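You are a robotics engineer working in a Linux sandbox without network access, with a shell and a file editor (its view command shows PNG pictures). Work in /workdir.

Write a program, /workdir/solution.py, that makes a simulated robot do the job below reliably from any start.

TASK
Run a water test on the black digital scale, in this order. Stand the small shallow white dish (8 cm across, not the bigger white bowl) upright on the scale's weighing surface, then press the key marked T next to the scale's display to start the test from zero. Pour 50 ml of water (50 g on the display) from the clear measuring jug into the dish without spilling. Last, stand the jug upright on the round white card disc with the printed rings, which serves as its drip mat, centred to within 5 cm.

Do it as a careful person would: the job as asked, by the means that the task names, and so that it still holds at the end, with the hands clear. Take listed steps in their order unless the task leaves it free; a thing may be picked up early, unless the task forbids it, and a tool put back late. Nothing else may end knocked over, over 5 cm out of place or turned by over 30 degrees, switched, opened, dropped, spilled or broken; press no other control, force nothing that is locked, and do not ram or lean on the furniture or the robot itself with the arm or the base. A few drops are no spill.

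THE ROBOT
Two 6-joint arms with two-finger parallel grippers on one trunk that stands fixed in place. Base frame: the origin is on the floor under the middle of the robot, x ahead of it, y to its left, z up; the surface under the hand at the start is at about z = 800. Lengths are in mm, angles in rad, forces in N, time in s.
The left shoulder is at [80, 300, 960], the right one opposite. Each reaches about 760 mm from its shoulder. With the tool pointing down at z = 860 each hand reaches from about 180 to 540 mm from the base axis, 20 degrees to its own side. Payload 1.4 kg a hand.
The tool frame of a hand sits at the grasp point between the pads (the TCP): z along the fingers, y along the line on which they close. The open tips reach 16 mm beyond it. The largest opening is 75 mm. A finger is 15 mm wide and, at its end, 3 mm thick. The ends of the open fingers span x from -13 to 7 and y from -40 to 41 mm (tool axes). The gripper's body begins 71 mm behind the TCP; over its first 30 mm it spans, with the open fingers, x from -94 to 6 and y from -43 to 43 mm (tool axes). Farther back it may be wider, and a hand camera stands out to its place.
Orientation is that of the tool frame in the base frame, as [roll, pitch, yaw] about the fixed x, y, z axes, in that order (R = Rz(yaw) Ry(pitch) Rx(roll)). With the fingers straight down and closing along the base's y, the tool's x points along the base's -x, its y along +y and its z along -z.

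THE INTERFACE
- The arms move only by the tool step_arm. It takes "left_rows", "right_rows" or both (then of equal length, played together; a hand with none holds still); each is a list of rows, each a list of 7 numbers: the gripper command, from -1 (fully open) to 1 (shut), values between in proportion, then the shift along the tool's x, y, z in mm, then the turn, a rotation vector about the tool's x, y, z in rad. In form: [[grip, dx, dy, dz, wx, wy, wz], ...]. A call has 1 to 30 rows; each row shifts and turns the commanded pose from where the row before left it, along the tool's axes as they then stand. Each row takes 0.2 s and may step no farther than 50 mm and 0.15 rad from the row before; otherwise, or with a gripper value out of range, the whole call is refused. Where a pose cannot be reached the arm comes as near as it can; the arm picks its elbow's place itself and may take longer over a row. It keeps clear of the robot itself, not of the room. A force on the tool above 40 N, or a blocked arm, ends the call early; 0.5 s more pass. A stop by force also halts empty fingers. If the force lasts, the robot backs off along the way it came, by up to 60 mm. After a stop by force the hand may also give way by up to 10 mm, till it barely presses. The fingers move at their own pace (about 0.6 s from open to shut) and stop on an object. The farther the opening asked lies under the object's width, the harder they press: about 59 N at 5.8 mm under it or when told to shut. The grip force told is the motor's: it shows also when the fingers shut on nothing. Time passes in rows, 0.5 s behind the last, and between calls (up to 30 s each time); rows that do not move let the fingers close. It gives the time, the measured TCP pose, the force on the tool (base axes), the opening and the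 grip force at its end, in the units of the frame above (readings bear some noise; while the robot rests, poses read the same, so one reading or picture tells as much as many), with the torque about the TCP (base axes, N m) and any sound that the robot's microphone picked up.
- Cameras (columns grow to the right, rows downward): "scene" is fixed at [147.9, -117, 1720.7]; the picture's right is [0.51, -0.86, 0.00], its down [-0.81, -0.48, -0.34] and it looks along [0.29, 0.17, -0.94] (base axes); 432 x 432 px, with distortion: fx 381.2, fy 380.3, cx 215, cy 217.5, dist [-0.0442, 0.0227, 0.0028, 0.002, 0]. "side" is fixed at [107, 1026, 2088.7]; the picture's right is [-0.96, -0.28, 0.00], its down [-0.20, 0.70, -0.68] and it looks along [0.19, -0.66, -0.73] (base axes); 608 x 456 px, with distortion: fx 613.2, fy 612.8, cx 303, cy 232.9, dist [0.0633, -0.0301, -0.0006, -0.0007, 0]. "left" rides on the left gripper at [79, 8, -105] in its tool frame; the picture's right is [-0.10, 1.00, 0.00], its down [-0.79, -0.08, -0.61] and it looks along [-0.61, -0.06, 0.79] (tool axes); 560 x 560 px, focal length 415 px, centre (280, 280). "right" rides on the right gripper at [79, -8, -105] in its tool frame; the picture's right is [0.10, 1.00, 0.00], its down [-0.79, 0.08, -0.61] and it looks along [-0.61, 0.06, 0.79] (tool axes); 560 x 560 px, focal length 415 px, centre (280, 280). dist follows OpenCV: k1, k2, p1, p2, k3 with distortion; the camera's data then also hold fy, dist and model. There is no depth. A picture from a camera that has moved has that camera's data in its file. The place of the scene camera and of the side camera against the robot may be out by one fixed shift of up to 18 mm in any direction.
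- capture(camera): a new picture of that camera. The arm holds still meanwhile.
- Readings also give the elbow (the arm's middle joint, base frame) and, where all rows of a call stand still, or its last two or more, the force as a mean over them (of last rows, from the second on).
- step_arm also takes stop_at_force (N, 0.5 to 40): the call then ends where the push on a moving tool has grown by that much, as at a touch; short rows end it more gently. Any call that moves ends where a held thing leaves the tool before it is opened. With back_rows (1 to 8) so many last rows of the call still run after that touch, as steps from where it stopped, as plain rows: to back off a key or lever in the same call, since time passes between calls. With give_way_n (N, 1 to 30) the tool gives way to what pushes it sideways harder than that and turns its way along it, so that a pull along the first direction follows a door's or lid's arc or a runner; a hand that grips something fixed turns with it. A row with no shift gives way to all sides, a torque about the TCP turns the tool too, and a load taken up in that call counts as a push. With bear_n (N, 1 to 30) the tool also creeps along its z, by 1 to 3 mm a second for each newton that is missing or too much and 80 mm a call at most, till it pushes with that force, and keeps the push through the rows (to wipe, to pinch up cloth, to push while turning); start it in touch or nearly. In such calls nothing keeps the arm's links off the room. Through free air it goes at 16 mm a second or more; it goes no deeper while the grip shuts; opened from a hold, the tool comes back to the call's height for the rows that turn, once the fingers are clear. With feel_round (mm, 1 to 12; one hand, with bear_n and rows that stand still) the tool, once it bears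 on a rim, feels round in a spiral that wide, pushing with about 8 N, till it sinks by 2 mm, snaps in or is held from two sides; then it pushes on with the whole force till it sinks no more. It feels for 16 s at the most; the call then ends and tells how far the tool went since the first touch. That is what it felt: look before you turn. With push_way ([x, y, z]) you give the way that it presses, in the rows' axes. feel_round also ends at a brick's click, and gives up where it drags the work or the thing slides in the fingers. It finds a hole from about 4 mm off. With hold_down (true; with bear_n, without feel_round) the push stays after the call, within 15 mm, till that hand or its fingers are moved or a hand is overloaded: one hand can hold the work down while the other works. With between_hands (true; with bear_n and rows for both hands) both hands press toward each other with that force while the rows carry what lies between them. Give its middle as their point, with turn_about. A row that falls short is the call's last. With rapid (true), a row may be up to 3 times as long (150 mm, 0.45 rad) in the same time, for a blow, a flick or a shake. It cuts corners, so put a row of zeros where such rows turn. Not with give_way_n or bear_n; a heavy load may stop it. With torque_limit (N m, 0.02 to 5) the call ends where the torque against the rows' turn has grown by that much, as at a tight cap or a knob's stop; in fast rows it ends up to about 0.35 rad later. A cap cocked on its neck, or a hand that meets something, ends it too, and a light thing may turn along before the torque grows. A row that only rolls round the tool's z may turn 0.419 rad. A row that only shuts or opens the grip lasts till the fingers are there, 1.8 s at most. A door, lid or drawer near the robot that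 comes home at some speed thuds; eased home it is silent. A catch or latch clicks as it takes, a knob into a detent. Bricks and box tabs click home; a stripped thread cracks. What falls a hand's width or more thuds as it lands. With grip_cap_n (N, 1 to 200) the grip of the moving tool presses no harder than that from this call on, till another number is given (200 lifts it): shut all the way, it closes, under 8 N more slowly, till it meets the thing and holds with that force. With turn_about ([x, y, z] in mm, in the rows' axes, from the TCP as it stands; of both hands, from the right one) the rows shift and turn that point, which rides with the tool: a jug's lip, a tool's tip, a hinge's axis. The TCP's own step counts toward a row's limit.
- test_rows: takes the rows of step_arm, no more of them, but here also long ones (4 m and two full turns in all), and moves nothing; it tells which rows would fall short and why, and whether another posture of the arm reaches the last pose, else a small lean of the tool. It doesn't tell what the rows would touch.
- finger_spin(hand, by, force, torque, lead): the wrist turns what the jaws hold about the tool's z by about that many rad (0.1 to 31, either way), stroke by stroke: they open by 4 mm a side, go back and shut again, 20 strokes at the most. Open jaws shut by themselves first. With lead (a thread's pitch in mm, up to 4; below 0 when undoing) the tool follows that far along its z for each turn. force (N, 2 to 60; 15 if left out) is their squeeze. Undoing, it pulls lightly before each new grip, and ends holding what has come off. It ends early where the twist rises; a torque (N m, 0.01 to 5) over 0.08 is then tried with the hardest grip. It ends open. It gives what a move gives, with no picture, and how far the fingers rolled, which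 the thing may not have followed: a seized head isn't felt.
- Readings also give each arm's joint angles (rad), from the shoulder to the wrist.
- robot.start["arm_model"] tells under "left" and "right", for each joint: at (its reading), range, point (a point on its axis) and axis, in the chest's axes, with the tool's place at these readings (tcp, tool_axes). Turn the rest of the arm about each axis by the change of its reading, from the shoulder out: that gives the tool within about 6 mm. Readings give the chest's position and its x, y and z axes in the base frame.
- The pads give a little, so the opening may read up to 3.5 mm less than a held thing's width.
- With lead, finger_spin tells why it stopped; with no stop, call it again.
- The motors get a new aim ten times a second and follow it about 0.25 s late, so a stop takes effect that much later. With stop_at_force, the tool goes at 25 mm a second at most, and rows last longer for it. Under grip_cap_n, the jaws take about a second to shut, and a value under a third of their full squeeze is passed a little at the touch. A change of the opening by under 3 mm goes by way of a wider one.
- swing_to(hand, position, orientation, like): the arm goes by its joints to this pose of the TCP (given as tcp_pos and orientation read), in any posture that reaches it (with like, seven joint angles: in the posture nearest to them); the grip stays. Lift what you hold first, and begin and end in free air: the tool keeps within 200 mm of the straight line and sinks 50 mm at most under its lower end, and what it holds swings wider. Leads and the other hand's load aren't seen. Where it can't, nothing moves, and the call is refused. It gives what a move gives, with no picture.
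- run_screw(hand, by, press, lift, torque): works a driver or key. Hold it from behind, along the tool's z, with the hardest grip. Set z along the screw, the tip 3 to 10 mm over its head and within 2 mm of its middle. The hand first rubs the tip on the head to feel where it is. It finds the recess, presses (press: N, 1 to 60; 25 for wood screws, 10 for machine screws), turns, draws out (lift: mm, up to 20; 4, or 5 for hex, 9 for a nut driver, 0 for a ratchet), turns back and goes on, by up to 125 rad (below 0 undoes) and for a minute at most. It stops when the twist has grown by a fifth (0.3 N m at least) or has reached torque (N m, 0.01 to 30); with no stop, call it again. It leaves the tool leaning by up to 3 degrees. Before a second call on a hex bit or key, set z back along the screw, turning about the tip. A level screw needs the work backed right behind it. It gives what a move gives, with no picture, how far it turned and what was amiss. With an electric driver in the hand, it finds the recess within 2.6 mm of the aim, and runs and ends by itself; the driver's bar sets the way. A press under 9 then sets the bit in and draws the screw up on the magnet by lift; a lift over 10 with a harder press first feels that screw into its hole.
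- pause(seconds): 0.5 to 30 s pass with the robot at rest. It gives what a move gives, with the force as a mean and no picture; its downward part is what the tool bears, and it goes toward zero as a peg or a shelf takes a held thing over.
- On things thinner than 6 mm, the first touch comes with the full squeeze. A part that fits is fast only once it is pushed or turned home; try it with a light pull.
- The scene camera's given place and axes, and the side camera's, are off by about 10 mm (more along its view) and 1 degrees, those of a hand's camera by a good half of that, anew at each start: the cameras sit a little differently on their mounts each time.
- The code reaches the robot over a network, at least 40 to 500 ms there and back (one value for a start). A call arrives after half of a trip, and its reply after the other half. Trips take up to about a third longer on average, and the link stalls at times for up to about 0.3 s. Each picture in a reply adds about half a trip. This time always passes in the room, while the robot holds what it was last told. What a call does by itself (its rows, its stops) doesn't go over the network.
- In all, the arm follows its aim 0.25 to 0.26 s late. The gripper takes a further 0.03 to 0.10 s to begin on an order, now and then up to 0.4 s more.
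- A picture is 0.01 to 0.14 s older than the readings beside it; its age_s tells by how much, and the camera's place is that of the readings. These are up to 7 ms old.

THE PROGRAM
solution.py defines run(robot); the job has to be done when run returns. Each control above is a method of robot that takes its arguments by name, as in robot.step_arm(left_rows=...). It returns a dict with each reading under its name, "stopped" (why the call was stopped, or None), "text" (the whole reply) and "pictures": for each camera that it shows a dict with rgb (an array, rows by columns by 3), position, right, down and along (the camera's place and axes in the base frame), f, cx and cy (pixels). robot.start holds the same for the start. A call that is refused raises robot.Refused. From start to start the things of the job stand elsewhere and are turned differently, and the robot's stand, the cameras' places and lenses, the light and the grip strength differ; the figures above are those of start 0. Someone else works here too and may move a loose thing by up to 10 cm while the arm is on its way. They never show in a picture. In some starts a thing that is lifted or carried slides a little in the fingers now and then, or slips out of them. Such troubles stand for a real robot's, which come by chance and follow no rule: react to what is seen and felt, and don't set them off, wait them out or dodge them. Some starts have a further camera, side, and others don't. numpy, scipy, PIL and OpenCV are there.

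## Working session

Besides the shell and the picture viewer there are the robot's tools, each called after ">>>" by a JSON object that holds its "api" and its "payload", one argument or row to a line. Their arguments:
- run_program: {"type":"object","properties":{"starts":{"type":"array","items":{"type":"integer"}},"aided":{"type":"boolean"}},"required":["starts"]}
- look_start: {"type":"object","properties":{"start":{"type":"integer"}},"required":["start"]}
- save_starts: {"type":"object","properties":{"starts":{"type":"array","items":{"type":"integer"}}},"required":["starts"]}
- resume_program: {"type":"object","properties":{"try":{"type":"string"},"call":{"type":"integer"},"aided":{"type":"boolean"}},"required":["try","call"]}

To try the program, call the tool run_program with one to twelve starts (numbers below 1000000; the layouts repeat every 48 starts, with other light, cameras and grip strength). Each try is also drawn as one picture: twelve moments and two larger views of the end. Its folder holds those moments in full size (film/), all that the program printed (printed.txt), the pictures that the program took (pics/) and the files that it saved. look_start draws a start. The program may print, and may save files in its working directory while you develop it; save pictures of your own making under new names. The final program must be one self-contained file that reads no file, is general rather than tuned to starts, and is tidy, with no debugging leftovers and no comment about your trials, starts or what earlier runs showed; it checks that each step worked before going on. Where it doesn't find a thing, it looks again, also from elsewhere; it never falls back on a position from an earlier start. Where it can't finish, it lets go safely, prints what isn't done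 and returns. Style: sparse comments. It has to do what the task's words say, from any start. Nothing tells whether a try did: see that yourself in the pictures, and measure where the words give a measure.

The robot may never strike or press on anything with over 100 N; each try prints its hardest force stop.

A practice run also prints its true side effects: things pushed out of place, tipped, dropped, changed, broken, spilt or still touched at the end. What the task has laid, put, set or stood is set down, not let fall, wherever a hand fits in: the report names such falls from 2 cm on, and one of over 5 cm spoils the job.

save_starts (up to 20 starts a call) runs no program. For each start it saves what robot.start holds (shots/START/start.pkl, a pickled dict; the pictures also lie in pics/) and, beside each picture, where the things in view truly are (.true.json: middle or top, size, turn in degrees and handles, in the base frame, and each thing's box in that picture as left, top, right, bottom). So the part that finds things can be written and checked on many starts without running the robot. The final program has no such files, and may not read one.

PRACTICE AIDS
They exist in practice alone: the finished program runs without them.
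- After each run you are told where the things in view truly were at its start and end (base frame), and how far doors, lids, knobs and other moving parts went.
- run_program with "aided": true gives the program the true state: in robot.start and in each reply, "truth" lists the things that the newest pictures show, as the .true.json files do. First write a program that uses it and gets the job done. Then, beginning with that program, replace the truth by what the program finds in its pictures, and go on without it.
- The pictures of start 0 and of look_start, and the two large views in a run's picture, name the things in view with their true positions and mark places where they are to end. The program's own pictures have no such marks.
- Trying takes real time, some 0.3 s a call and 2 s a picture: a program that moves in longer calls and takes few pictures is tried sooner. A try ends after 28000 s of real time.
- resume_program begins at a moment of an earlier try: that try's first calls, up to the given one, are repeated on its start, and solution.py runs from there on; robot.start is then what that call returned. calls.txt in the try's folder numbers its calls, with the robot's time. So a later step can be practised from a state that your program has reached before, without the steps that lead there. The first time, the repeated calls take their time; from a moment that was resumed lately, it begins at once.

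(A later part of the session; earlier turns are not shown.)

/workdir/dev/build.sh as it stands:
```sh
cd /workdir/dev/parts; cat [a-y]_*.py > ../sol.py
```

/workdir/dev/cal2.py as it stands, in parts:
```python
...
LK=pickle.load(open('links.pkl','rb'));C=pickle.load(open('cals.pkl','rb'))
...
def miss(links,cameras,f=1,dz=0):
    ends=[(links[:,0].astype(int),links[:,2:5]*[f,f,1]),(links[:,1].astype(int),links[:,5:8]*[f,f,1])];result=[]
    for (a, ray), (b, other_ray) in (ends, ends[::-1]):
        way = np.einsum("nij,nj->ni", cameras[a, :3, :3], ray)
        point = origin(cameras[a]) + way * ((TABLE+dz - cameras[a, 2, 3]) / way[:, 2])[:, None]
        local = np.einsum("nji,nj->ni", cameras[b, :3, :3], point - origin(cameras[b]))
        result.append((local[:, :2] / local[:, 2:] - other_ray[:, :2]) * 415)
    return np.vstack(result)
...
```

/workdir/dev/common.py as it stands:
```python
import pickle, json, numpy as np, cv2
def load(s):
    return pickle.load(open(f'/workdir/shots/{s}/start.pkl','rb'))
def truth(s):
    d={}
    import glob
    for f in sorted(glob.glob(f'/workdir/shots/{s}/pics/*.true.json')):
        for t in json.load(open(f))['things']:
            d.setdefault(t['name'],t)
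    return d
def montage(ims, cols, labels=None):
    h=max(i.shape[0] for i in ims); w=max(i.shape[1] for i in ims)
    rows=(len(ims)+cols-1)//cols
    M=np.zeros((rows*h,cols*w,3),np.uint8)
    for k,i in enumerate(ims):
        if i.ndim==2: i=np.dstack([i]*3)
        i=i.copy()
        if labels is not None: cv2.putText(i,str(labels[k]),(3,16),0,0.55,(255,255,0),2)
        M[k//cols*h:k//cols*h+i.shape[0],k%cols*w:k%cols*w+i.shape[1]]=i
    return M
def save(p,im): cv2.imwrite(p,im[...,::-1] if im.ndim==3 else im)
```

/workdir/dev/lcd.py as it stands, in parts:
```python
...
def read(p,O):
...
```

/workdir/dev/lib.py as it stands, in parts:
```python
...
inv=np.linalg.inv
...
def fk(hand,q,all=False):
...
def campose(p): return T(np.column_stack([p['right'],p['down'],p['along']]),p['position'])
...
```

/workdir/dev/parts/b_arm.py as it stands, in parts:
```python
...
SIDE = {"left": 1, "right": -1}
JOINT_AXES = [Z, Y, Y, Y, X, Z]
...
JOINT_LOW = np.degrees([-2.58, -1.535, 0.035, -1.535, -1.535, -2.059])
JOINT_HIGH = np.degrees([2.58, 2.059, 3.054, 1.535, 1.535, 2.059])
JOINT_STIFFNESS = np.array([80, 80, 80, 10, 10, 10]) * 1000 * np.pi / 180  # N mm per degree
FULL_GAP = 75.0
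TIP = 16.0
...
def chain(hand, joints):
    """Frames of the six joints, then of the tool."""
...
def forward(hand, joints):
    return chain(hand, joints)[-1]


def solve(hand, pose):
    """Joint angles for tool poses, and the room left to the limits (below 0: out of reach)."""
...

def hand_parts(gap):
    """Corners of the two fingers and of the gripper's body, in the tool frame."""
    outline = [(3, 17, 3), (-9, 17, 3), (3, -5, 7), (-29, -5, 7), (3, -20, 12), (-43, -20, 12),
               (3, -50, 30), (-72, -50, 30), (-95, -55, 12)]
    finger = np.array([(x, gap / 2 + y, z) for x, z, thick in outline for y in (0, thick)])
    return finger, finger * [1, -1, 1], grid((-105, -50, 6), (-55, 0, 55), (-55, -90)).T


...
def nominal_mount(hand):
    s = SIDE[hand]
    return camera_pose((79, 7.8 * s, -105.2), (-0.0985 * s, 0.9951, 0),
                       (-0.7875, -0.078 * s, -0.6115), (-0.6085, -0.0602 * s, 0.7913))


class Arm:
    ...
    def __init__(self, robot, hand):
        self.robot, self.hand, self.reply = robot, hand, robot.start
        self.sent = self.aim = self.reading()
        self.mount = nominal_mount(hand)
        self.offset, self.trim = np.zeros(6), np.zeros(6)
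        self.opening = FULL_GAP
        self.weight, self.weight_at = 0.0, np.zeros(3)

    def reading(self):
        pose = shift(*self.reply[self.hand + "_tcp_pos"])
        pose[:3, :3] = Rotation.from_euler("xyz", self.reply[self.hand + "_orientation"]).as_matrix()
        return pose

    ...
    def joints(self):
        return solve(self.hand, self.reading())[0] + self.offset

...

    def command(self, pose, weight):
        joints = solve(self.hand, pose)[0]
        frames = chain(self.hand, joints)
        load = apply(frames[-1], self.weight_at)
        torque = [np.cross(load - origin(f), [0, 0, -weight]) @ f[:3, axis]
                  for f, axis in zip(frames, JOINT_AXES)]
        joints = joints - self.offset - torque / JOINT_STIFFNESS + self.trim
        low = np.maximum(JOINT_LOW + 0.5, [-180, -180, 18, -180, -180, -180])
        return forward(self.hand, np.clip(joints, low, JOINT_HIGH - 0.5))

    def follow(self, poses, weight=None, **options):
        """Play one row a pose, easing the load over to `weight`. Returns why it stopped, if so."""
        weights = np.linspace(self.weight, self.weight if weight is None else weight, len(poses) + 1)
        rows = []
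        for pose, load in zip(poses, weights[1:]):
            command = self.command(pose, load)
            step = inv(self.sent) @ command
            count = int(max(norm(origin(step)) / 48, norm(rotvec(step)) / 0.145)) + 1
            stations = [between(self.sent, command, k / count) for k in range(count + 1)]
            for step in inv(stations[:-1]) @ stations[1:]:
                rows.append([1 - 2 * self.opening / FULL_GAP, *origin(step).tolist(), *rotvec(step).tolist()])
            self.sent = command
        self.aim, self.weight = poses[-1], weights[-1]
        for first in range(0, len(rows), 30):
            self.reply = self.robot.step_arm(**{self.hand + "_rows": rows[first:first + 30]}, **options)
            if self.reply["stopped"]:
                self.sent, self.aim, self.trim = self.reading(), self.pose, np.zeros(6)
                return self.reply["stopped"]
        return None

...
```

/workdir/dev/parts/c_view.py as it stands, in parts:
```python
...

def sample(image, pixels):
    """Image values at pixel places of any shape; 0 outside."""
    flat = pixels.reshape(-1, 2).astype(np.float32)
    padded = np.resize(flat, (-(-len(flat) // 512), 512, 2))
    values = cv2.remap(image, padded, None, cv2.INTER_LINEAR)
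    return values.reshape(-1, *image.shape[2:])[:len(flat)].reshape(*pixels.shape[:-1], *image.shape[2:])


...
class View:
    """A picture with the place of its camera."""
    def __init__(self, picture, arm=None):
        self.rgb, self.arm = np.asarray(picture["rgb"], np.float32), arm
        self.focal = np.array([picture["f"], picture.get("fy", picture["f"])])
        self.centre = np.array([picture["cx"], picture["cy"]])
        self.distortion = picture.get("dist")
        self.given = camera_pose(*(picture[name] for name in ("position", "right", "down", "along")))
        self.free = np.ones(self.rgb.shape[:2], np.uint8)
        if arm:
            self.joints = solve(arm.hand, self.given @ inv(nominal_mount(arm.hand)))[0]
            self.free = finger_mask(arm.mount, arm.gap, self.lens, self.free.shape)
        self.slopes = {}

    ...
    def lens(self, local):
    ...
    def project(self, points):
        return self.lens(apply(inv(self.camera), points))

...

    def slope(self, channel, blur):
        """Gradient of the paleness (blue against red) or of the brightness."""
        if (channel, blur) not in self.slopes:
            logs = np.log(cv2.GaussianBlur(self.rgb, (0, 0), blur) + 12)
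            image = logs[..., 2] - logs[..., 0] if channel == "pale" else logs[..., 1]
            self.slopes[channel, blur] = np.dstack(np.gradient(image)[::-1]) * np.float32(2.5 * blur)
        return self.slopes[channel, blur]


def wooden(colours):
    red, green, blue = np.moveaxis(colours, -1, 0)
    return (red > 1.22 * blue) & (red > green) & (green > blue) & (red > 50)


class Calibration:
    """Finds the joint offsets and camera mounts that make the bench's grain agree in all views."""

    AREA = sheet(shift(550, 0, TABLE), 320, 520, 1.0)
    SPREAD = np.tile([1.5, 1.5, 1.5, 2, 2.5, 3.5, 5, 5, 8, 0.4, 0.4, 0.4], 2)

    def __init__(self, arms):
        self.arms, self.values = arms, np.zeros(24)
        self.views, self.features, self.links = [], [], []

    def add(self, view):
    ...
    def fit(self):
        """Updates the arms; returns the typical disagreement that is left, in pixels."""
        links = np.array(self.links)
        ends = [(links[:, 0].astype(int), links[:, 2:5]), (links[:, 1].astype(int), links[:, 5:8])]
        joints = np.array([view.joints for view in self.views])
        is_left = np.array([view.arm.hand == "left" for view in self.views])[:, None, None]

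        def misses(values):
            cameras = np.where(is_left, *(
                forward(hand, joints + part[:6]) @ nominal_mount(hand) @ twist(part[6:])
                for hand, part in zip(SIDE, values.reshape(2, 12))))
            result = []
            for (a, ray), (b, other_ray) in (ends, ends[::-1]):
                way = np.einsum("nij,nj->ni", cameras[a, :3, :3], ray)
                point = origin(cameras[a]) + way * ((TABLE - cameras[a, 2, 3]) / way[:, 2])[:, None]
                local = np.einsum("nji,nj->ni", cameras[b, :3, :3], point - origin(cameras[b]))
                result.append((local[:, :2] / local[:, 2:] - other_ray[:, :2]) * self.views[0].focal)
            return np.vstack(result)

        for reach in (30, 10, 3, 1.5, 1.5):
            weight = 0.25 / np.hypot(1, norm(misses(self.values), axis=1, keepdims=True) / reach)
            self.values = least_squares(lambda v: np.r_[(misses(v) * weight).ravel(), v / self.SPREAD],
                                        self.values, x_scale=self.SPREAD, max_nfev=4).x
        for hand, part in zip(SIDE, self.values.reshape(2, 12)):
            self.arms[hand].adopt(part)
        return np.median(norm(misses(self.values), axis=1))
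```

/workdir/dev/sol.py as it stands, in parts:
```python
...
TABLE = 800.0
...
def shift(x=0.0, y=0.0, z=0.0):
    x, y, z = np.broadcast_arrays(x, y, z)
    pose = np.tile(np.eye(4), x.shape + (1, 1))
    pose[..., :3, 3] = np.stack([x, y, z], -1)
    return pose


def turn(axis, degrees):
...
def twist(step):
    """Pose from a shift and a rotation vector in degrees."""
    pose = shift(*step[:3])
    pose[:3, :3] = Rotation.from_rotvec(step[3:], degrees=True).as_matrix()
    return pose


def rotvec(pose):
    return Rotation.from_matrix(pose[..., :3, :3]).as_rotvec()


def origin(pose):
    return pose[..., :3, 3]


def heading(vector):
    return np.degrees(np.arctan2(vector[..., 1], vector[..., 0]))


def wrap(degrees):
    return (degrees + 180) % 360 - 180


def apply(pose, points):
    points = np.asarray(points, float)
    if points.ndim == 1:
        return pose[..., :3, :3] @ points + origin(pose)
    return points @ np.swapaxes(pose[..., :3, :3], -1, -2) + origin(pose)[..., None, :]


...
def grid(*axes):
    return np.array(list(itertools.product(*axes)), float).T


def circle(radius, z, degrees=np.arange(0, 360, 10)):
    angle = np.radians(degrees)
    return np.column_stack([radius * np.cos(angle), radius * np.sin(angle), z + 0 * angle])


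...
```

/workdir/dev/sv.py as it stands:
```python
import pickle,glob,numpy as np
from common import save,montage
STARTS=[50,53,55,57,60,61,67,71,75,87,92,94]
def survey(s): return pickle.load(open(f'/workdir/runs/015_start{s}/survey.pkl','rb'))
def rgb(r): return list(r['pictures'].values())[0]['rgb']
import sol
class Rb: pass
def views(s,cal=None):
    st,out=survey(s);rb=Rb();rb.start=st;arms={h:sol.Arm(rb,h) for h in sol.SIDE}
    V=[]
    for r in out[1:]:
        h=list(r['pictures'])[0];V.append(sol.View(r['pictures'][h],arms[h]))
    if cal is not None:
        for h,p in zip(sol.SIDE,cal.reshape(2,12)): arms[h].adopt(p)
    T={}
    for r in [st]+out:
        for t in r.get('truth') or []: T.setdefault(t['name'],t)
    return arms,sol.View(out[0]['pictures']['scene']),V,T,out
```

```bash
cd /workdir/dev/parts; python - <<'E'
s=open('b_arm.py').read()
s=s.replace('''JOINT_STIFFNESS = np.array([80, 80, 80, 10, 10, 10]) * 1000 * np.pi / 180  # N mm per degree
''','''LINK_WEIGHTS = [(1, (0, 0, 130), 12.8), (2, (-40, 0, 130), 8.8), (3, (0, 0, 50), 3.9),
                (4, (-20, 0, 0), 3.4), (5, (10, 0, 80), 6.9)]  # link, place, N
SOFTNESS = np.degrees(1 / np.array([80, 80, 80, 10, 10, 10]))  # degrees per N m, seen by the motors
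FLEX = np.array([0, 0.06, 0.25, 0.1, 0.6, 0.1])  # degrees per N m, not seen by the motors
FRICTION = np.array([0.17, 0.46, 0.53, 0.34, 0.33, 0.32])  # degrees
BACKLASH = np.array([0.15, 0.11, 0.03, 0.0, 0.06, 0.01])
''')
s=s.replace('''def hand_parts(gap):''','''def gravity_torque(frames, weights):
    torque = np.zeros(6)
    for link, place, weight in weights:
        for k in range(min(link + 1, 6)):
            lever = (apply(frames[link], place) - origin(frames[k])) / 1000
            axis = frames[k][:3, JOINT_AXES[k]]
            torque[k] += weight * (lever[0] * axis[1] - lever[1] * axis[0])
    return torque


def hand_parts(gap):''')
a=s.index("    def command(self");b=s.index("    def follow(self")
s=s[:a]+'''    def command(self, pose, weight):
        """The pose to ask for so that the tool truly gets to `pose`."""
        joints = solve(self.hand, pose)[0]
        frames = chain(self.hand, joints)
        load = gravity_torque(frames, [(6, self.weight_at, weight)])
        wanted = joints - self.offset + self.trim
        self.sense = np.clip(self.sense + (wanted - self.wanted) / 0.2, -1, 1)
        self.wanted = wanted
        self.bend = FLEX * (load + gravity_torque(frames, LINK_WEIGHTS)) - BACKLASH * self.sense
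        asked = wanted - self.bend - SOFTNESS * load + FRICTION * self.sense
        return forward(self.hand, np.clip(asked, JOINT_LOW + [1, 1, 16, 0.5, 0.5, 0.5], JOINT_HIGH - 0.5))

'''+s[b:]
s=s.replace('''        self.sent = self.aim = self.reading()
        self.mount = nominal_mount(hand)
        self.offset, self.trim = np.zeros(6), np.zeros(6)
''','''        self.mount = nominal_mount(hand)
        self.offset, self.trim, self.sense = np.zeros((3, 6))
        self.sent = self.reading()
        self.wanted = solve(hand, self.sent)[0]
        self.bend = FLEX * gravity_torque(chain(hand, self.wanted), LINK_WEIGHTS)
        self.aim = self.pose
''')
s=s.replace("return solve(self.hand, self.reading())[0] + self.offset","return solve(self.hand, self.reading())[0] + self.bend + self.offset")
open('b_arm.py','w').write(s)
s=open('c_view.py').read()
s=s.replace("inv(nominal_mount(arm.hand)))[0]\n","inv(nominal_mount(arm.hand)))[0] + arm.bend\n")
a=s.index("    def slope(self");b=s.index("def wooden")
s=s[:a]+'''    def slope(self, mix, blur):
        """Gradient of a mix of the log colours, squashed so that any clear edge is near 1."""
        if (mix, blur) not in self.slopes:
            image = np.log(cv2.GaussianBlur(self.rgb, (0, 0), blur) + 12) @ np.float32(mix)
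            slope = np.dstack(np.gradient(image)[::-1]) * np.float32(2.5 * blur)
            self.slopes[mix, blur] = slope / (norm(slope, axis=-1, keepdims=True) + np.float32(0.08))
        return self.slopes[mix, blur]


'''+s[b:]
s=s.replace('''class Calibration:''','''def fingertip_pixels(views):
    """Where the tips of the open fingers show; they are what stays dark in all the pictures."""
    image = np.percentile([view.rgb.mean(-1) for view in views], 75, axis=0)
    dark = (image < 0.55 * np.median(image[:180])).astype(np.uint8)
    labels = cv2.connectedComponents(cv2.morphologyEx(dark, cv2.MORPH_OPEN, np.ones((3, 3), np.uint8))[:330])[1]
    tips = []
    for pad in apply(inv(nominal_mount(views[0].arm.hand)), FINGERTIPS * [1, 1.1, -0.6]):
        column, row = views[0].lens(pad).astype(int)
        window = labels[row - 15:row + 15, column - 25:column + 25]
        rows, columns = np.nonzero(labels == np.bincount(window[window > 0], minlength=1).argmax())
        tips.append((columns[rows < rows.min() + 6].mean(), rows.min()))
    return np.array(tips)


class Calibration:''')
s=s.replace('''def sample(image''','''FINGERTIPS = np.array([[4.0, 40.0, TIP], [4.0, -40.0, TIP]])


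def sample(image''',1)
s=s.replace('''        self.views, self.features, self.links = [], [], []
''','''        self.views, self.features, self.links, self.tips = [], [], [], {}
''')
s=s.replace('''        for reach in (30, 10, 3, 1.5, 1.5):
            weight = 0.25 / np.hypot(1, norm(misses(self.values), axis=1, keepdims=True) / reach)
            self.values = least_squares(lambda v: np.r_[(misses(v) * weight).ravel(), v / self.SPREAD],
                                        self.values, x_scale=self.SPREAD, max_nfev=4).x
''','''        def residuals(values, weight):
            tips = [self.views[0].lens(apply(inv(nominal_mount(hand) @ twist(part[6:])), FINGERTIPS))
                    - self.tips[hand] for hand, part in zip(SIDE, values.reshape(2, 12))]
            return np.r_[(misses(values) * weight).ravel(), 5 * np.tanh(np.ravel(tips) / 5), values / self.SPREAD]

        for reach in (30, 10, 3, 1.5, 1.5):
            weight = 0.2 / np.hypot(1, norm(misses(self.values), axis=1, keepdims=True) / reach)
            self.values = least_squares(residuals, self.values, args=(weight,), x_scale=self.SPREAD, max_nfev=4).x
''')
s=s.replace("5 * np.tanh(np.ravel(tips) / 5)","2 * np.arcsinh(np.ravel(tips) / 2)")
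open('c_view.py','w').write(s)
E
cat > d_things.py <<'E'

# ---------------------------------------------------------------- things
# An edge is three points: one on it, one further along it, and one on the side that is higher
# in the thing's colour mix.

PALE = (-0.7, 0.0, 1.0)
BRIGHT = (0.5, 0.5, 0.0)


def polyline(points, inside):
    points = np.asarray(points, float)
    middles = (points[1:] + points[:-1]) / 2
    return np.stack([middles, points[1:], middles + inside(middles)], 1)


def ring(radius, z, sign=1, count=36):
    return polyline(circle(radius, z, np.linspace(0, 360, count + 1)), lambda p: p * [-0.05 * sign, -0.05 * sign, 0])


def rectangle(x, half_x, half_y, z, sign, counts):
    edges = []
    for side in (1, -1):
        edges.append(polyline(np.linspace((side * half_x, -0.9 * half_y, z), (side * half_x, 0.9 * half_y, z),
                                          counts[0] + 1), lambda p: np.array([-side * sign, 0, 0])))
        edges.append(polyline(np.linspace((-0.9 * half_x, side * half_y, z), (0.9 * half_x, side * half_y, z),
                                          counts[1] + 1), lambda p: np.array([0, -side * sign, 0])))
    return np.vstack(edges) + [x, 0, 0]


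def flanks(low, high, radii, eye, count):
    """The two outline edges of a cone between two points, as seen from `eye` (one a pose)."""
    low, high = np.array(low, float), np.array(high, float)
    length = norm(high - low)
    axis, sight = (high - low) / length, eye - low
    along = sight @ axis
    toward = sight - along[:, None] * axis
    distance = norm(toward, axis=-1, keepdims=True) + 1e-6
    toward = toward / distance
    cosine = np.clip((radii[0] + (radii[1] - radii[0]) * along[:, None] / length) / distance, -1, 1)
    edges = []
    for side, share in itertools.product((1, -1), (np.arange(count) + 0.5) / count):
        out = cosine * toward + side * np.sqrt(1 - cosine ** 2) * np.cross(axis, toward)
        point = low + share * (high - low) + out * (radii[0] + share * (radii[1] - radii[0]))
        edges.append(np.stack([point, high + out * radii[1], point - out], 1))
    return np.stack(edges, 1)


class Thing:
    """Something with a known outline. Its pose has the origin under its middle."""

    mix, turns, height, least = PALE, [0], 0.0, 0.5

    def __init__(self):
        self.pose = None

    def edges(self, eye, detailed):
        raise NotImplementedError

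    def evidence(self, view, poses, blur_mm, detailed):
        """Summed edge response and the number of edge points in sight, for each pose."""
        camera = view.camera
        edges = self.edges(apply(inv(poses), origin(camera)), detailed)
        local = apply(inv(camera) @ poses, edges.reshape(*edges.shape[:-3], -1, 3))
        point, ahead, inside = np.moveaxis(view.lens(local).reshape(len(poses), -1, 3, 2), 2, 0)
        normal = (ahead - point)[..., ::-1] * [1, -1]
        normal *= (np.sign(np.sum(normal * (inside - point), -1)) / (norm(normal, axis=-1) + 1e-9))[..., None]
        pixels = blur_mm * view.focal[0] / np.median(norm(local[:, 0], axis=-1))
        slope = view.slope(self.mix, 2 ** (np.clip(round(2 * np.log2(pixels)), 0, 7) / 2))
        shown = sample(view.free, point) > 0
        return np.sum(np.sum(sample(slope, point) * normal, -1) * shown, -1), shown.sum(-1), point.shape[1]

    def score(self, views, poses, blur_mm, detailed=True):
        total, shown, count = np.zeros(len(poses)), np.zeros(len(poses)), 1
        for view in views:
            pixels = view.project(apply(poses, (0, 0, self.height / 2)))
            near = np.flatnonzero(np.all(np.abs(pixels - view.centre) < view.centre + 80, -1))
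            for part in np.array_split(near, len(near) // 4000 + 1) if len(near) else []:
                response, seen, count = self.evidence(view, poses[part], blur_mm, detailed)
                total[part] += response
                shown[part] += seen
        return total / np.maximum(shown, 0.7 * count)

    def refine(self, views, pose, moves, stages=((4, 4), (2, 2), (1, 1), (1, 0.3))):
        """Climbs the score; `moves(size)` gives the small motions that are allowed."""
        for blur_mm, size in stages:
            for _ in range(10):
                poses = pose @ moves(size)
                scores = self.score(views, poses, blur_mm)
                pose = poses[np.argmax(scores)]
                if np.argmax(scores) == 0:
                    break
        return pose, scores.max()

    def slides(self, size):
        x, y, yaw = grid(*[(0, -size, size)] * 2, (0, -size, size) if len(self.turns) > 1 else (0,))
        return shift(x, y) @ turn(Z, 0.8 * yaw)

    def orient(self, views, pose):
        return pose

    def search(self, views, centre, reach, level=TABLE):
        """The best match standing within `reach` (x, y) of `centre`, and its score."""
        x, y, yaw = grid(*(np.arange(-r, r + 1, 8) + c for r, c in zip(reach, centre)), self.turns)
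        poses = shift(x, y, level) @ turn(Z, yaw)
        scores, found = self.score(views, poses, 5, False), []
        for _ in range(4):
            pose = poses[np.argmax(scores)]
            scores[norm(origin(poses) - origin(pose), axis=-1) < 25] = -1
            found.append(self.refine(views, self.orient(views, pose), self.slides))
        return max(found, key=lambda match: match[1])


class Dish(Thing):
    name, height, radius = "dish", 30.0, 42.0
    RIM = ring(radius, height - 1, count=48)

    def edges(self, eye, detailed):
        return self.RIM


class Disc(Thing):
    name, height, radius = "disc", 2.0, 46.5
    RINGS = np.vstack([ring(radius, height), ring(15.5, height, -1, 30)])

    def edges(self, eye, detailed):
        return self.RINGS


class Scale(Thing):
    name, height, mix, turns = "scale", 18.0, BRIGHT, np.arange(0, 360, 10)
    HALF = np.array([110.0, 84.0])
    PAN, KEY, DISPLAY = np.array([18.0, 0, 18]), np.array([-86.0, -55, 21]), np.array([-85.0, 0, 18])
    WINDOW = rectangle(DISPLAY[0], 12.25, 30.25, height, 1, (10, 6))
    BODY = np.vstack([WINDOW[::2], rectangle(0, *HALF, 12, -1, (5, 6))])

    def edges(self, eye, detailed):
        return self.WINDOW if detailed else self.BODY


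class Jug(Thing):
    """The handle is on the +x side and the spout on the -x side."""

    name, height, least = "jug", 145.0, 0.35
    BASE_RADIUS, RIM_RADIUS, HANDLE = 50.0, 59.5, 93.0
    LIP = np.array([-72.0, 0, height])
    ANGLES = np.arange(0, 361, 6)
    SPOUT = 1 + (-LIP[0] / RIM_RADIUS - 1) * np.exp(-((ANGLES - 180) / 14.0) ** 2)
    RIM = polyline(circle(RIM_RADIUS, height, ANGLES) * np.column_stack([SPOUT, SPOUT, 0 * SPOUT + 1]),
                   lambda p: p * [-0.005, -0.005, -0.03])
    FOOT = ring(BASE_RADIUS, 1, count=24)

    def edges(self, eye, detailed):
        rings = np.vstack([self.RIM if detailed else self.RIM[:20], self.FOOT])
        if not detailed:
            rings = np.vstack([polyline(circle(self.RIM_RADIUS, self.height, np.arange(0, 361, 15)),
                                        lambda p: p * [-0.005, -0.005, -0.03]), self.FOOT[::2]])
        parts = [np.broadcast_to(rings, (len(eye), *rings.shape)),
                 flanks((0, 0, 0), (0, 0, self.height), (self.BASE_RADIUS, self.RIM_RADIUS), eye, 14 if detailed else 7)]
        if detailed:
            parts += [flanks((self.HANDLE, 0, 38), (self.HANDLE, 0, 125), (8, 8), eye, 10),
                      flanks((63, 0, 134), (self.HANDLE - 2, 0, 134), (8, 8), eye, 6)]
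        return np.concatenate(parts, 1)

    def slides(self, size):
        x, y, yaw = grid(*[(0, -size, size)] * 3)
        return shift(x, y) @ turn(Z, 0.8 * yaw)

    def orient(self, views, pose):
        poses = pose @ self.slides(2.5)[::3]
        pose = poses[np.argmax(self.score(views, poses, 2.5, False))]
        poses = pose @ turn(Z, np.arange(0, 360, 2.5))
        return poses[np.argmax(self.score(views, poses, 2.5))]

E
cd ..; sh build.sh; python - <<'E'
s=open('sv.py').read()
s=s.replace("""        h=list(r['pictures'])[0];V.append(sol.View(r['pictures'][h],arms[h]))
""","""        h=list(r['pictures'])[0];a=arms[h]
        if len(V)%7==0: a.command(sol.forward(h,np.array([0,-45,108,78,0,0.])),0)
        a.command(r['aim'],0);V.append(sol.View(r['pictures'][h],a))
""")
s+='''
def truepose(T,n):
    if n=='dish': return sol.shift(*T['dip dish']['centre'][:2],800)
    if n=='disc': return sol.shift(*T['braiding disc']['centre'][:2],800)
    if n=='scale':
        t=T['kitchen scale pan'];c=t.get('centre') or t.get('top');return sol.shift(*c[:2],800)@sol.turn(2,t['yaw']+90)@sol.shift(-18,0,0)
    t=T['measuring jug'];return sol.shift(*t['centre'][:2],800)@sol.turn(2,t['yaw'])@sol.shift(-13,0,0)
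def err(P,Q): return np.r_[(P-Q)[:2,3],sol.wrap(sol.heading(P[:3,0])-sol.heading(Q[:3,0]))]
def draw(v,th,P,im=None,k=1,col=(0,255,0)):
    import cv2
    if im is None: im=cv2.resize(v.rgb.astype(np.uint8),None,fx=k,fy=k,interpolation=cv2.INTER_CUBIC)
    e=th.edges(sol.apply(np.linalg.inv(P[None]),v.camera[:3,3]),True).reshape(-1,3,3)[:,0]
    for p in v.project(sol.apply(P,e)): cv2.circle(im,tuple(((p+.5)*k*16-8).astype(int)),12,col,-1,shift=4)
    return im
'''
open('sv.py','w').write(s)
E
cat > cal1.py <<'E'
from sv import *
from sol import *
np.set_printoptions(suppress=True,precision=1,linewidth=200)
C={}
for s in STARTS:
    arms,sc,V,T,out=views(s);c=Calibration(arms)
    for v in V: c.add(v)
    c.tips={'left':fingertip_pixels(V[:7]),'right':fingertip_pixels(V[7:])}
    e=c.fit();C[s]=c.values;print(s,round(e,2),end='; ')
pickle.dump(C,open('cals.pkl','wb'));A=np.array(list(C.values())).reshape(-1,12);print(A.mean(0),A.std(0))
E
cat > det1.py <<'E'
from sv import *
from sol import *
np.set_printoptions(suppress=True,precision=1,linewidth=200)
C=pickle.load(open('cals.pkl','rb'))
for s in STARTS:
    arms,sc,V,T,out=views(s,C[s]);print(s,end=' ')
    for th in(Dish(),Disc(),Scale(),Jug()):
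        t=time.time();P,q=th.search([sc],(560,20),(330,500));Q=truepose(T,th.name);t1=time.time()-t
        P2,q2=th.search(V,origin(P)[:2],(40,40))
        print(f'| {th.name} {q:.2f} {err(P,Q).round()} {q2:.2f} {err(P2,Q)}',end=' ')
    print(round(t1))
E
python cal1.py; time python det1.py
```

```text
50 0.85; 53 0.75; 55 0.73; 57 0.94; 60 0.71; 61 0.98; 67 0.91; 71 0.78; 75 0.83; 87 0.77; 92 0.77; 94 0.81; [ 0.2 -0.7 -0.  -0.3 -0.2 -0.1 -0.7  2.  -0.8  0.1  0.  -0. ] [1.3 0.3 0.6 1.9 1.6 2.2 2.8 3.6 7.2 0.3 0.3 0.3]
50 | dish 0.77 [14. -8.  0.] 0.75 [-9.9 16.6  0. ] | disc 0.81 [18. -1.  0.] 0.80 [12.  26.4  0. ] | scale 0.91 [16. -5. -0.] 0.90 [-1.4 23.9  2.4] | jug 0.29 [20. -1.  3.] 0.28 [11.7 15.5 95.5] 0
53 | dish 0.77 [-1. 11.  0.] 0.72 [  6.3 -11.    0. ] | disc 0.82 [ 4. 19.  0.] 0.81 [-13.1 -11.3   0. ] | scale 0.90 [ 0. 15.  0.] 0.90 [ -3.1 -15.8  -2. ] | jug 0.36 [ 1. 12.  6.] 0.38 [-10.   -6.6  -3. ] 0
55 | dish 0.69 [24. -5.  0.] 0.73 [-9.  7.  0.] | disc 0.79 [33. -9.  0.] 0.77 [-4.  14.3  0. ] | scale 0.39 [ 66. -19.  98.] 0.36 [ 25.5  22.  179.4] | jug 0.25 [275. -56. -96.] 0.15 [241.5 -35.1 160.1] 0
57 | dish 0.80 [37.  4.  0.] 0.76 [-4.6  0.7  0. ] | disc 0.83 [33.  7.  0.] 0.81 [-6.9  0.   0. ] | scale 0.92 [35.  3. -1.] 0.91 [-6.5  0.7  0.3] | jug 0.31 [29. 11.  2.] 0.42 [-5.3  2.5 -2.3] 0
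60 | dish 0.78 [-8.  7.  0.] 0.73 [-9.  12.7  0. ] | disc 0.80 [-14.  15.   0.] 0.79 [ 1.6 23.7  0. ] | scale 0.90 [-11.  11.  -1.] 0.90 [-2.3 20.1  1.7] | jug 0.37 [-14.  20.   1.] 0.44 [ 9.2 17.2  0.7] 0
61 | dish 0.80 [ -8. -27.   0.] 0.63 [-9.7 -6.   0. ] | disc 0.80 [-14. -26.   0.] 0.69 [-22.7  -3.7   0. ] | scale 0.89 [-182.  -24.  178.] 0.91 [-185.3   -4.3  178.6] | jug 0.38 [ -8. -24.   3.] 0.38 [-16.6  -5.6   0.5] 0
67 | dish 0.73 [-11. -11.   0.] 0.67 [  1.6 -10.    0. ] | disc 0.78 [-13.   2.   0.] 0.79 [ -8. -13.   0.] | scale 0.89 [-11.  -3.   1.] 0.89 [ -3.2 -12.   -1.1] | jug 0.23 [449. -27. -36.] 0.10 [478.6  -9.3 -44.8] 0
71 | dish 0.75 [20. -0.  0.] 0.67 [-7.3  0.   0. ] | disc 0.81 [22.  6.  0.] 0.78 [-8.9  2.4  0. ] | scale 0.91 [19.  4.  1.] 0.90 [-8.2 -0.8 -0.8] | jug 0.28 [361. 231. 119.] 0.09 [378.2 190.2 123.2] 0
75 | dish 0.76 [  2. -16.   0.] 0.76 [ -2.6 -12.    0. ] | disc 0.82 [ -4. -22.   0.] 0.83 [-14.1 -12.3   0. ] | scale 0.90 [ -1. -20.  -2.] 0.92 [ -7.6 -13.8  -1.1] | jug 0.35 [ -6. -17.  -0.] 0.37 [ -10.3   -4.9 -172. ] 0
87 | dish 0.79 [-10. -20.   0.] 0.74 [1.2 4.9 0. ] | disc 0.84 [-17. -22.   0.] 0.81 [ 4.  12.7  0. ] | scale 0.91 [-14. -23.  -1.] 0.91 [ 1.7 10.   0.8] | jug 0.33 [-16. -23.  40.] 0.42 [12.3  8.2  2.2] 0
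92 | dish 0.78 [ 2. -5.  0.] 0.72 [-17.6   5.3   0. ] | disc 0.83 [6. 6. 0.] 0.71 [-6.4 12.9  0. ] | scale 0.90 [3. 1. 0.] 0.90 [-13.   11.    1.4] | jug 0.25 [-167.  112.  -50.] 0.12 [-149.3   71.6  117.5] 0
94 | dish 0.78 [24. -1.  0.] 0.72 [-7.7 -0.7  0. ] | disc 0.84 [17.  0.  0.] 0.82 [-12.  -2.   0.] | scale 0.91 [20. -2. -1.] 0.91 [-10.5  -3.   -1. ] | jug 0.35 [19.  0.  0.] 0.33 [-10.4  -2.2  -2.1] 0
real	1m45.172s
user	1m46.429s
sys	0m1.262s
```

```bash
cd /workdir/dev; cat > cal6.py <<'E'
from sv import *
from sol import *
from cal2 import miss,LK
np.set_printoptions(suppress=True,precision=2,linewidth=200)
C=pickle.load(open('cals.pkl','rb'));OUT={}
for s in STARTS:
    arms,sc,V,T,out=views(s,C[s]);links=LK[s][0];q=np.array([v.joints for v in V]);isl=np.arange(14)<7
    def cams(v): return np.where(isl[:,None,None],*(forward(h,q+p[:6])@nominal_mount(h)@twist(p[6:]) for h,p in zip(SIDE,v[:24].reshape(2,12))))
    fn=lambda v:miss(links,cams(C[s])@np.array([twist(d) for d in v.reshape(-1,6)]))
    x=np.zeros(84);sp=np.tile([5,5,5,1,1,1],14)
    for reach in(2,1):
        w=1/np.hypot(1,norm(fn(x),axis=1,keepdims=True)/reach);x=least_squares(lambda v:np.r_[(fn(v)*w).ravel(),v/sp],x,x_scale=sp,max_nfev=5).x
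    P=cams(C[s])@np.array([twist(d) for d in x.reshape(-1,6)])
    for v,p in zip(V,P): v.arm=None;v.given=p
    a=[];b=[]
    for th in(Dish(),Disc(),Scale()):
        Q=truepose(T,th.name)
        if th.name=='scale':
            F=shift(k.real*Q[0,3]-k.imag*Q[1,3]+t.real,k.real*Q[1,3]+k.imag*Q[0,3]+t.imag,800)@turn(2,np.degrees(np.angle(k)));F,_=th.refine(V,F,th.slides);F=F@shift(-85);Q=Q@shift(-85)
        else: F,_=th.search(V,origin(Q)[:2],(32,32))
        a.append(complex(*origin(F)[:2]));b.append(complex(*origin(Q)[:2]))
        if len(a)==2: k=(a[1]-a[0])/(b[1]-b[0]);t=a[0]-k*b[0]
    A=np.c_[a,np.ones(3)];k,t=np.linalg.lstsq(A,np.array(b),rcond=None)[0]
    z=k*(P[:,0,3]+1j*P[:,1,3])+t;Pt=turn(2,np.degrees(np.angle(k)))@P;Pt[:,0,3]=z.real;Pt[:,1,3]=z.imag;Pt[:,2,3]=800+(P[:,2,3]-800)*abs(k)
    OUT[s]=(q,Pt);print(s,round(np.median(norm(fn(x),axis=1)),2),'scale',round(abs(k),4),'rot',np.degrees(np.angle(k)).round(2),'res',np.abs(A@[k,t]-b))
    for h,sl in(('left',slice(0,7)),('right',slice(7,14))):
        def r(v):
            E=inv(Pt[sl])@shift(*v[12:15])@forward(h,q[sl]+v[:6])@nominal_mount(h)@twist(v[6:12]);return np.c_[origin(E),np.degrees(rotvec(E))*6]
        p=C[s].reshape(2,12)[int(h=='right')]
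        for base in(.01,8):
            v=least_squares(lambda v:np.r_[r(v).ravel(),v[:6]/3,(v[6:12]-p[6:])/[1.5,1.5,1.5,.3,.3,.3],v[12:]/base],np.zeros(15)).x
            if s in STARTS[:5]: print('   ',h,v[:6],v[12:],r(v).std().round(2))
pickle.dump(OUT,open('truecams.pkl','wb'))
E
python cal6.py
```

```text
50 0.3 scale 1.0063 rot -2.47 res [0.24 0.16 0.4 ]
    left [ 0.48  0.34 -2.    0.88  1.31  1.8 ] [ 0. -0.  0.] 0.62
    left [ 0.86 -0.04 -0.98  0.29  1.48  2.15] [ 0.48 -2.21  2.31] 0.55
    right [-0.07 -5.2   4.65 -5.69 -1.48  4.21] [-0. -0. -0.] 1.66
    right [-0.48 -1.11 -1.25 -3.99 -1.58  3.95] [-17.15  -2.4   -3.85] 0.39
53 0.41 scale 1.0047 rot 1.59 res [0.29 0.21 0.49]
    left [-0.92 -1.62 -0.19 -1.36 -1.8  -2.34] [-0. -0. -0.] 0.71
    left [-0.24 -0.64 -1.32 -1.23 -1.53 -1.77] [-5.27 -2.2   0.33] 0.36
    right [-0.19  1.65 -2.49  1.74  0.71 -1.28] [ 0. -0.  0.] 1.01
    right [ 0.43 -0.38  0.04  1.3   0.89 -0.78] [ 9.31 -0.84 -0.16] 0.5
55 0.35 scale 1.0055 rot -0.92 res [0.09 0.08 0.17]
    left [-0.42  0.76 -2.62  1.61 -1.04  1.56] [ 0. -0.  0.] 0.59
    left [-0.28 -0.57 -0.54  0.9  -0.96  1.72] [ 4.77 -2.02  1.83] 0.32
    right [-0.34 -1.54  0.57 -1.55 -0.77  1.7 ] [-0. -0. -0.] 0.5
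    right [-0.21 -0.57 -0.9  -1.09 -0.69  1.84] [-3.56 -1.64 -1.09] 0.32
57 0.39 scale 1.0062 rot 0.18 res [0.24 0.15 0.37]
    left [-0.9  -0.88 -0.76 -0.63 -1.44 -0.3 ] [-0. -0. -0.] 0.77
    left [-0.25 -0.42 -1.3  -0.55 -1.17  0.25] [-2.99 -2.65  0.04] 0.6
    right [-1.37  0.43 -1.85  1.29 -2.95 -3.21] [ 0. -0.  0.] 0.62
    right [-0.86  0.23 -0.84  0.46 -2.76 -2.77] [ 0.76 -2.43  3.71] 0.55
60 0.37 scale 1.0063 rot -1.79 res [0.11 0.15 0.25]
    left [-0.71  0.96 -3.08  2.05 -2.39 -0.91] [ 0. -0.  0.] 0.63
    left [-0.54 -0.52 -0.9   1.39 -2.3  -0.72] [ 5.39 -2.38  1.42] 0.35
    right [-0.35 -3.63  2.91 -3.92 -1.51  1.48] [-0. -0. -0.] 1.28
    right [-0.02 -0.72 -1.02 -3.01 -1.3   1.83] [-11.45  -4.75  -1.19] 0.6
61 0.39 scale 1.0065 rot 0.66 res [0.14 0.09 0.22]
67 0.38 scale 0.9977 rot 0.98 res [0.14 0.13 0.27]
71 0.27 scale 1.0046 rot -0.23 res [0.04 0.02 0.05]
75 0.37 scale 1.0065 rot 1.13 res [0.23 0.13 0.36]
87 0.31 scale 1.005 rot -0.92 res [0.07 0.08 0.15]
92 0.32 scale 1.0039 rot -1.21 res [0.12 0.1  0.22]
94 0.39 scale 1.0004 rot 0.52 res [0.02 0.02 0.04]
```

```bash
cd /workdir/dev; python - <<'E'
from sv import *
from sol import *
import lib
np.set_printoptions(suppress=True,precision=1,linewidth=200)
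st,out=survey(50);print(str(st['arm_model']['right'])[:900])
for s in STARTS[:6]:
    st,out=survey(s);o=[]
    for h,rs in(('left',out[1:8]),('right',out[8:])):
        d=[]
        for r in rs:
            rp=r['reply'];F=lib.fk(h,lib.joints(rp,h));P=lib.pose(rp,h);Cm=lib.campose(r['pictures'][h])@inv(nominal_mount(h))
            d.append(np.r_[origin(P)-origin(F),origin(Cm)-origin(F),origin(inv(F)@Cm)])
        print(s,h,np.mean(d,0),np.std(d,0),st['chest position'])
E
```

```text
{'at': [0.00384, 0.46792, 0.0, 1.62804, 1.05819, 1.57813, -0.00663], 'range': [[-2.58309, 3.01942], [-1.53589, 2.05949], [0.0, 0.0], [0.03491, 3.05433], [-1.53589, 1.53589], [0.03491, 3.10669], [-2.05949, 2.05949]], 'point': [[60.0, -300.0, -40.9], [80.0, -299.9, 0.0], [80.0, -299.9, 0.0], [199.1, -299.4, 235.6], [441.1, -298.5, 164.7], [479.7, -298.4, 90.2], [439.8, -298.8, 55.4]], 'axis': [[0.0, 0.0, 1.0], [-0.0038, 1.0, 0.0], [0.0, 0.0, 0.0], [-0.0038, 1.0, 0.0], [-0.0038, 1.0, 0.0], [-0.9999, -0.0038, 0.0125], [-0.0124, -0.0074, -0.9999]], 'slides': [False, False, False, False, False, False, False], 'tcp': [394.1, -300.2, -75.0], 'tool_axes': [[-0.9999, -0.0104, 0.0125], [-0.0105, 0.9999, -0.0073], [-0.0124, -0.0074, -0.9999]]}
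50 left [-0.1 -0.  -0.2  0.3  0.1 -1.4  0.2  0.1  1.3] [0.1 0.2 0.2 0.2 0.2 0.2 0.3 0.3 0.2] [-0.1, -0.0, 960.0]
50 right [ 0.  -0.   0.1  0.5 -0.7  1.2 -0.2 -0.7 -1. ] [0.2 0.2 0.4 0.3 0.3 0.3 0.6 0.6 0.2] [-0.1, -0.0, 960.0]
53 left [-0.  -0.1  0.2 -0.8 -0.  -1.1  0.7 -0.2  0.8] [0.2 0.2 0.2 0.3 0.3 0.2 0.5 0.8 0.2] [0.1, -0.1, 959.9]
53 right [ 0.2  0.   0.   0.1  0.7  1.3 -0.5  0.3 -1.1] [0.3 0.2 0.3 0.2 0.2 0.3 0.7 0.6 0.3] [0.1, -0.1, 959.9]
55 left [-0.1  0.1 -0.   0.8  0.  -1.3  0.   0.3  1.5] [0.2 0.3 0.1 0.2 0.2 0.1 0.3 0.2 0.2] [-0.1, 0.0, 960.0]
55 right [ 0.1  0.   0.1  0.2 -0.8  1.7 -0.3 -0.6 -1.6] [0.1 0.3 0.3 0.1 0.3 0.2 0.7 0.5 0.3] [-0.1, 0.0, 960.0]
57 left [ 0.  -0.1  0.  -0.2  0.6 -1.1  0.5  0.3  0.8] [0.2 0.2 0.3 0.4 0.1 0.2 0.4 0.6 0.3] [-0.1, -0.2, 959.9]
57 right [-0.   0.2  0.1 -0.2 -0.1 -1.6  2.4 -0.1  1.5] [0.2 0.2 0.4 1.5 2.  0.8 0.7 0.9 0.3] [-0.1, -0.2, 959.9]
60 left [-0.1 -0.1 -0.   0.2  0.4 -1.1  0.4  0.3  1. ] [0.2 0.2 0.2 0.1 0.1 0.2 0.4 0.2 0.2] [0.1, 0.0, 960.0]
60 right [-0.1 -0.1  0.   0.6 -0.1  1.4 -0.5 -0.3 -1.1] [0.2 0.2 0.3 0.2 0.2 0.2 0.6 0.7 0.3] [0.1, 0.0, 960.0]
61 left [ 0.   0.1 -0.1  0.  -0.6 -1.3  0.2 -0.3  1.3] [0.2 0.2 0.2 0.3 0.2 0.2 0.5 0.3 0.1] [-0.1, -0.1, 960.1]
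61 right [ 0.1 -0.   0.1 -0.5 -0.3  1.7 -0.  -0.  -1.8] [0.2 0.3 0.2 0.2 0.2 0.2 0.4 0.3 0.2] [-0.1, -0.1, 960.1]
```

```bash
cd /workdir/dev; cat > cal7.py <<'E'
from sv import *
from sol import *
np.set_printoptions(suppress=True,precision=1,linewidth=200)
C=pickle.load(open('cals.pkl','rb'));OUT=pickle.load(open('truecams.pkl','rb'));A=[]
for s in STARTS:
    q,Pt=OUT[s];st,out=survey(s);print(s,end=' ')
    for h,sl in(('left',slice(0,7)),('right',slice(7,14))):
        def r(v):
            E=inv(Pt[sl])@shift(*v[12:15])@forward(h,q[sl]+v[:6])@nominal_mount(h)@twist(v[6:12]);return np.c_[origin(E),np.degrees(rotvec(E))*6]
        p=C[s].reshape(2,12)[int(h=='right')]
        v=least_squares(lambda v:np.r_[r(v).ravel(),(v[:6]-[0,-.5,-.9,0,0,0])/[1,.5,.5,3,3,3],(v[6:12]-p[6:])/[1.5,1.5,1.5,.3,.3,.3],v[12:]/15],np.zeros(15)).x
        A.append(v);print(v[:6],v[12:],v[6:9],r(v).std().round(1),int(st[h+'_tcp_pos'][0]),end=' | ')
    print()
A=np.array(A);print(A.mean(0),A.std(0));print(np.corrcoef(A.T)[12].round(2).tolist())
E
python cal7.py
```

```text
50 [ 0.8 -0.2 -0.9  0.3  1.5  2.1] [ 1.2 -2.2  2. ] [  0.6   6.7 -11.9] 0.6 397 | [-0.5 -0.9 -1.  -4.4 -1.6  4. ] [-18.5  -2.7  -1.8] [3.7 1.1 8.2] 0.4 394 | 
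53 [-0.2 -0.6 -1.  -1.6 -1.5 -1.7] [-5.8 -2.3  2. ] [ 1.1  5.8 -0. ] 0.4 396 | [ 0.4 -0.4 -0.8  2.1  0.9 -0.8] [10.1 -0.8 -3.9] [-2.   2.9  1.9] 0.5 398 | 
55 [-0.3 -0.5 -0.9  1.2 -1.   1.7] [ 4.9 -2.1  0.6] [-0.1  0.6  1.2] 0.3 398 | [-0.2 -0.5 -0.9 -1.1 -0.7  1.8] [-3.7 -1.7 -1.1] [-4.6  1.6 -9.7] 0.3 305 | 
57 [-0.2 -0.5 -1.  -0.8 -1.2  0.3] [-3.1 -2.8  1.3] [-2.2  3.9 -0.2] 0.6 397 | [-0.8  0.  -0.8  0.6 -2.7 -2.7] [ 1.9 -2.5  2.7] [2.2 9.7 8.4] 0.5 484 | 
60 [-0.5 -0.5 -0.9  1.4 -2.3 -0.7] [ 5.5 -2.5  1.3] [ 2.8 -1.9  6.4] 0.3 397 | [-0.  -0.6 -1.  -3.2 -1.3  1.8] [-12.1  -4.9  -0.3] [-6.6 -1.8 -1.3] 0.6 295 | 
61 [-0.  -0.5 -0.9  0.9 -0.4  2.5] [ 5.4 -1.   0.9] [ 3.  -7.6  2.7] 0.5 398 | [-0.4 -0.3 -0.8  2.8 -1.1  0.3] [12.3 -1.9 -2.5] [-5.9 -1.3 -1.3] 0.7 399 | 
67 [ 0.4 -0.3 -1.  -1.8  0.7  1.2] [-6.8 -1.6  3. ] [-1.9  0.3 -1.7] 0.5 396 | [ 0.2 -0.6 -0.9  0.7  1.6 -3.4] [ 3.6  4.3 -4.5] [1.2 3.7 3.9] 0.6 498 | 
71 [-0.2 -0.6 -0.9  1.2 -1.2 -2.9] [ 4.8 -0.6  1.4] [1.1 7.9 0.3] 0.3 397 | [ 0.  -0.5 -0.9 -0.5 -0.1 -2.2] [-0.7  0.9 -1.7] [ -0.4  -0.8 -13. ] 0.5 306 | 
75 [ 0.2 -0.5 -0.9 -1.1  0.  -4.4] [-4.7  2.6  2. ] [ 0.5  3.6 -7.7] 0.6 397 | [ 1.2 -0.5 -0.8  2.3  4.1 -0.6] [10.7  4.5 -4.6] [ -3.8   1.8 -17.7] 0.4 398 | 
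87 [ 0.1 -0.6 -1.  -1.2  0.1  2. ] [-4.5 -0.8  1.7] [1.6 1.9 7.2] 0.3 287 | [ 0.  -0.6 -1.  -2.8  0.4 -0.8] [-10.7   1.3  -0.3] [2.1 1.4 7. ] 0.4 302 | 
92 [ 0.5 -0.5 -0.8  3.4  1.5  0.9] [13.6 -0.7 -1.3] [-2.4  5.9 -9.8] 0.3 399 | [ 0.6 -0.6 -0.9  0.7  1.7 -0.3] [ 2.6  2.3 -2.9] [-4.5 -4.5  1.4] 0.2 306 | 
94 [-0.5 -0.3 -0.9  0.8 -2.7  3.4] [ 1.4 -5.5  3.1] [-0.   4.3  2.2] 0.5 397 | [ 0.3 -0.8 -0.9  2.   0.6 -0.5] [ 9.  -1.  -3.8] [-0.8 -0.2  7.2] 0.4 498 | 
[ 0.  -0.5 -0.9  0.1 -0.2  0.  -0.6  1.9 -0.7  0.3  0.  -0.   0.7 -0.9 -0.3] [0.5 0.2 0.1 1.9 1.6 2.2 2.8 3.8 7.2 0.2 0.3 0.3 7.9 2.5 2.4]
[0.3, 0.31, 0.87, 1.0, 0.32, -0.22, -0.23, 0.02, -0.23, 0.41, -0.08, 0.11, 1.0, 0.24, -0.36]
```

```bash
cd /workdir/dev; cat > cal8.py <<'E'
from sv import *
from sol import *
np.set_printoptions(suppress=True,precision=2,linewidth=200)
C=pickle.load(open('cals.pkl','rb'));OUT=pickle.load(open('truecams.pkl','rb'))
def keep(h,q,o,m):
    F=forward(h,q+o);F[:,:3,3]=origin(forward(h,q+o*m));return F
M={'base':(lambda h,q,v:shift(*v[12:15])@forward(h,q+v[:6]),[15]*3),
'tool':(lambda h,q,v:forward(h,q+v[:6]*[1,1,1,.15,.15,.15])@twist(np.r_[0,0,0,v[12:15]]),[3]*3),
'keep456':(lambda h,q,v:keep(h,q,v[:6],[1,1,1,0,0,0]),[1]*3),
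'keep4':(lambda h,q,v:keep(h,q,v[:6],[1,1,1,0,1,1]),[1]*3),
'keep456+base':(lambda h,q,v:shift(*v[12:15])@keep(h,q,v[:6],[1,1,1,0,0,0]),[15]*3),
'off+tool':(lambda h,q,v:forward(h,q+v[:6])@twist(np.r_[0,0,0,v[12:15]]),[3]*3)}
for n,(fn,sp) in M.items():
  A=[];R=[]
  for s in STARTS:
    q,Pt=OUT[s]
    for h,sl in(('left',slice(0,7)),('right',slice(7,14))):
        def r(v):
            E=inv(Pt[sl])@fn(h,q[sl],v)@nominal_mount(h)@twist(v[6:12]);return np.c_[origin(E),np.degrees(rotvec(E))*6]
        p=C[s].reshape(2,12)[int(h=='right')]
        v=least_squares(lambda v:np.r_[r(v).ravel(),(v[:6]-[0,-.5,-.9,0,0,0])/[1,1,1,3,3,3],(v[6:12]-p[6:])/[2,2,2,.3,.3,.3],v[12:]/sp],np.zeros(15)).x
        A.append(v);R.append(r(v).std())
  A=np.array(A);print(n,np.mean(R).round(2),np.max(R).round(2),'\n ',A.mean(0),'\n ',A.std(0))
  if n=='base':
      for k in(12,13,14): print('   reg',np.linalg.lstsq(np.c_[A[:,:6],np.ones(24)],A[:,k],rcond=None)[:2])
E
python cal8.py
```

```text
base 0.44 0.67 
  [ 0.05 -0.49 -0.91  0.08 -0.19  0.04 -0.63  1.81 -0.61  0.26  0.04 -0.01  0.62 -0.88 -0.17] 
  [0.45 0.23 0.18 1.81 1.58 2.15 2.82 3.87 7.17 0.25 0.34 0.31 7.78 2.44 2.32]
   reg (array([-0.09, -0.86,  5.24,  3.79,  0.2 , -0.01,  4.72]), array([9.86]))
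   reg (array([-5.89, -0.93, -2.65,  0.12,  2.75, -0.51, -2.94]), array([9.81]))
   reg (array([ 4.11,  5.41, -8.75,  0.57, -1.62, -0.06, -6.04]), array([30.41]))
tool 0.92 1.97 
  [-0.11 -0.3  -1.08  0.29 -1.63 -0.01 -0.74  1.4  -0.85  0.17  0.05 -0.    0.03  0.12 -0.1 ] 
  [ 0.72  1.85  1.49 10.14 10.6   0.59  2.77  4.01  7.64  0.35  0.32  0.29  0.14  0.19  2.02]
keep456 0.79 1.45 
  [-0.01 -0.43 -1.03  0.14 -0.21 -0.02 -0.56  1.31 -0.47  0.26  0.04 -0.02  0.    0.    0.  ] 
  [0.34 0.56 0.27 1.68 1.41 2.24 3.22 4.58 7.33 0.26 0.34 0.29 0.   0.   0.  ]
keep4 0.69 1.17 
  [-0.11 -0.39 -1.04  0.13 -0.24 -0.1  -0.68  1.4  -0.53  0.26  0.04 -0.02  0.    0.    0.  ] 
  [0.77 0.58 0.31 1.67 1.67 2.07 2.71 4.55 7.35 0.24 0.34 0.3  0.   0.   0.  ]
keep456+base 0.61 1.08 
  [ 0.04 -0.52 -1.12  0.32 -0.2   0.03 -0.49  1.52 -0.87  0.26  0.04 -0.02  0.22 -0.34 -1.37] 
  [0.42 0.32 1.25 0.81 1.58 2.22 3.41 4.06 7.4  0.25 0.33 0.31 4.87 2.38 4.7 ]
off+tool 0.84 1.67 
  [-0.1  -0.28 -1.11  0.06 -0.26 -0.02 -0.72  1.39 -0.79  0.17  0.05 -0.    0.03  0.12 -0.08] 
  [0.77 1.8  2.02 2.19 1.69 1.32 2.66 4.23 7.05 0.38 0.31 0.29 0.13 0.17 0.88]
```

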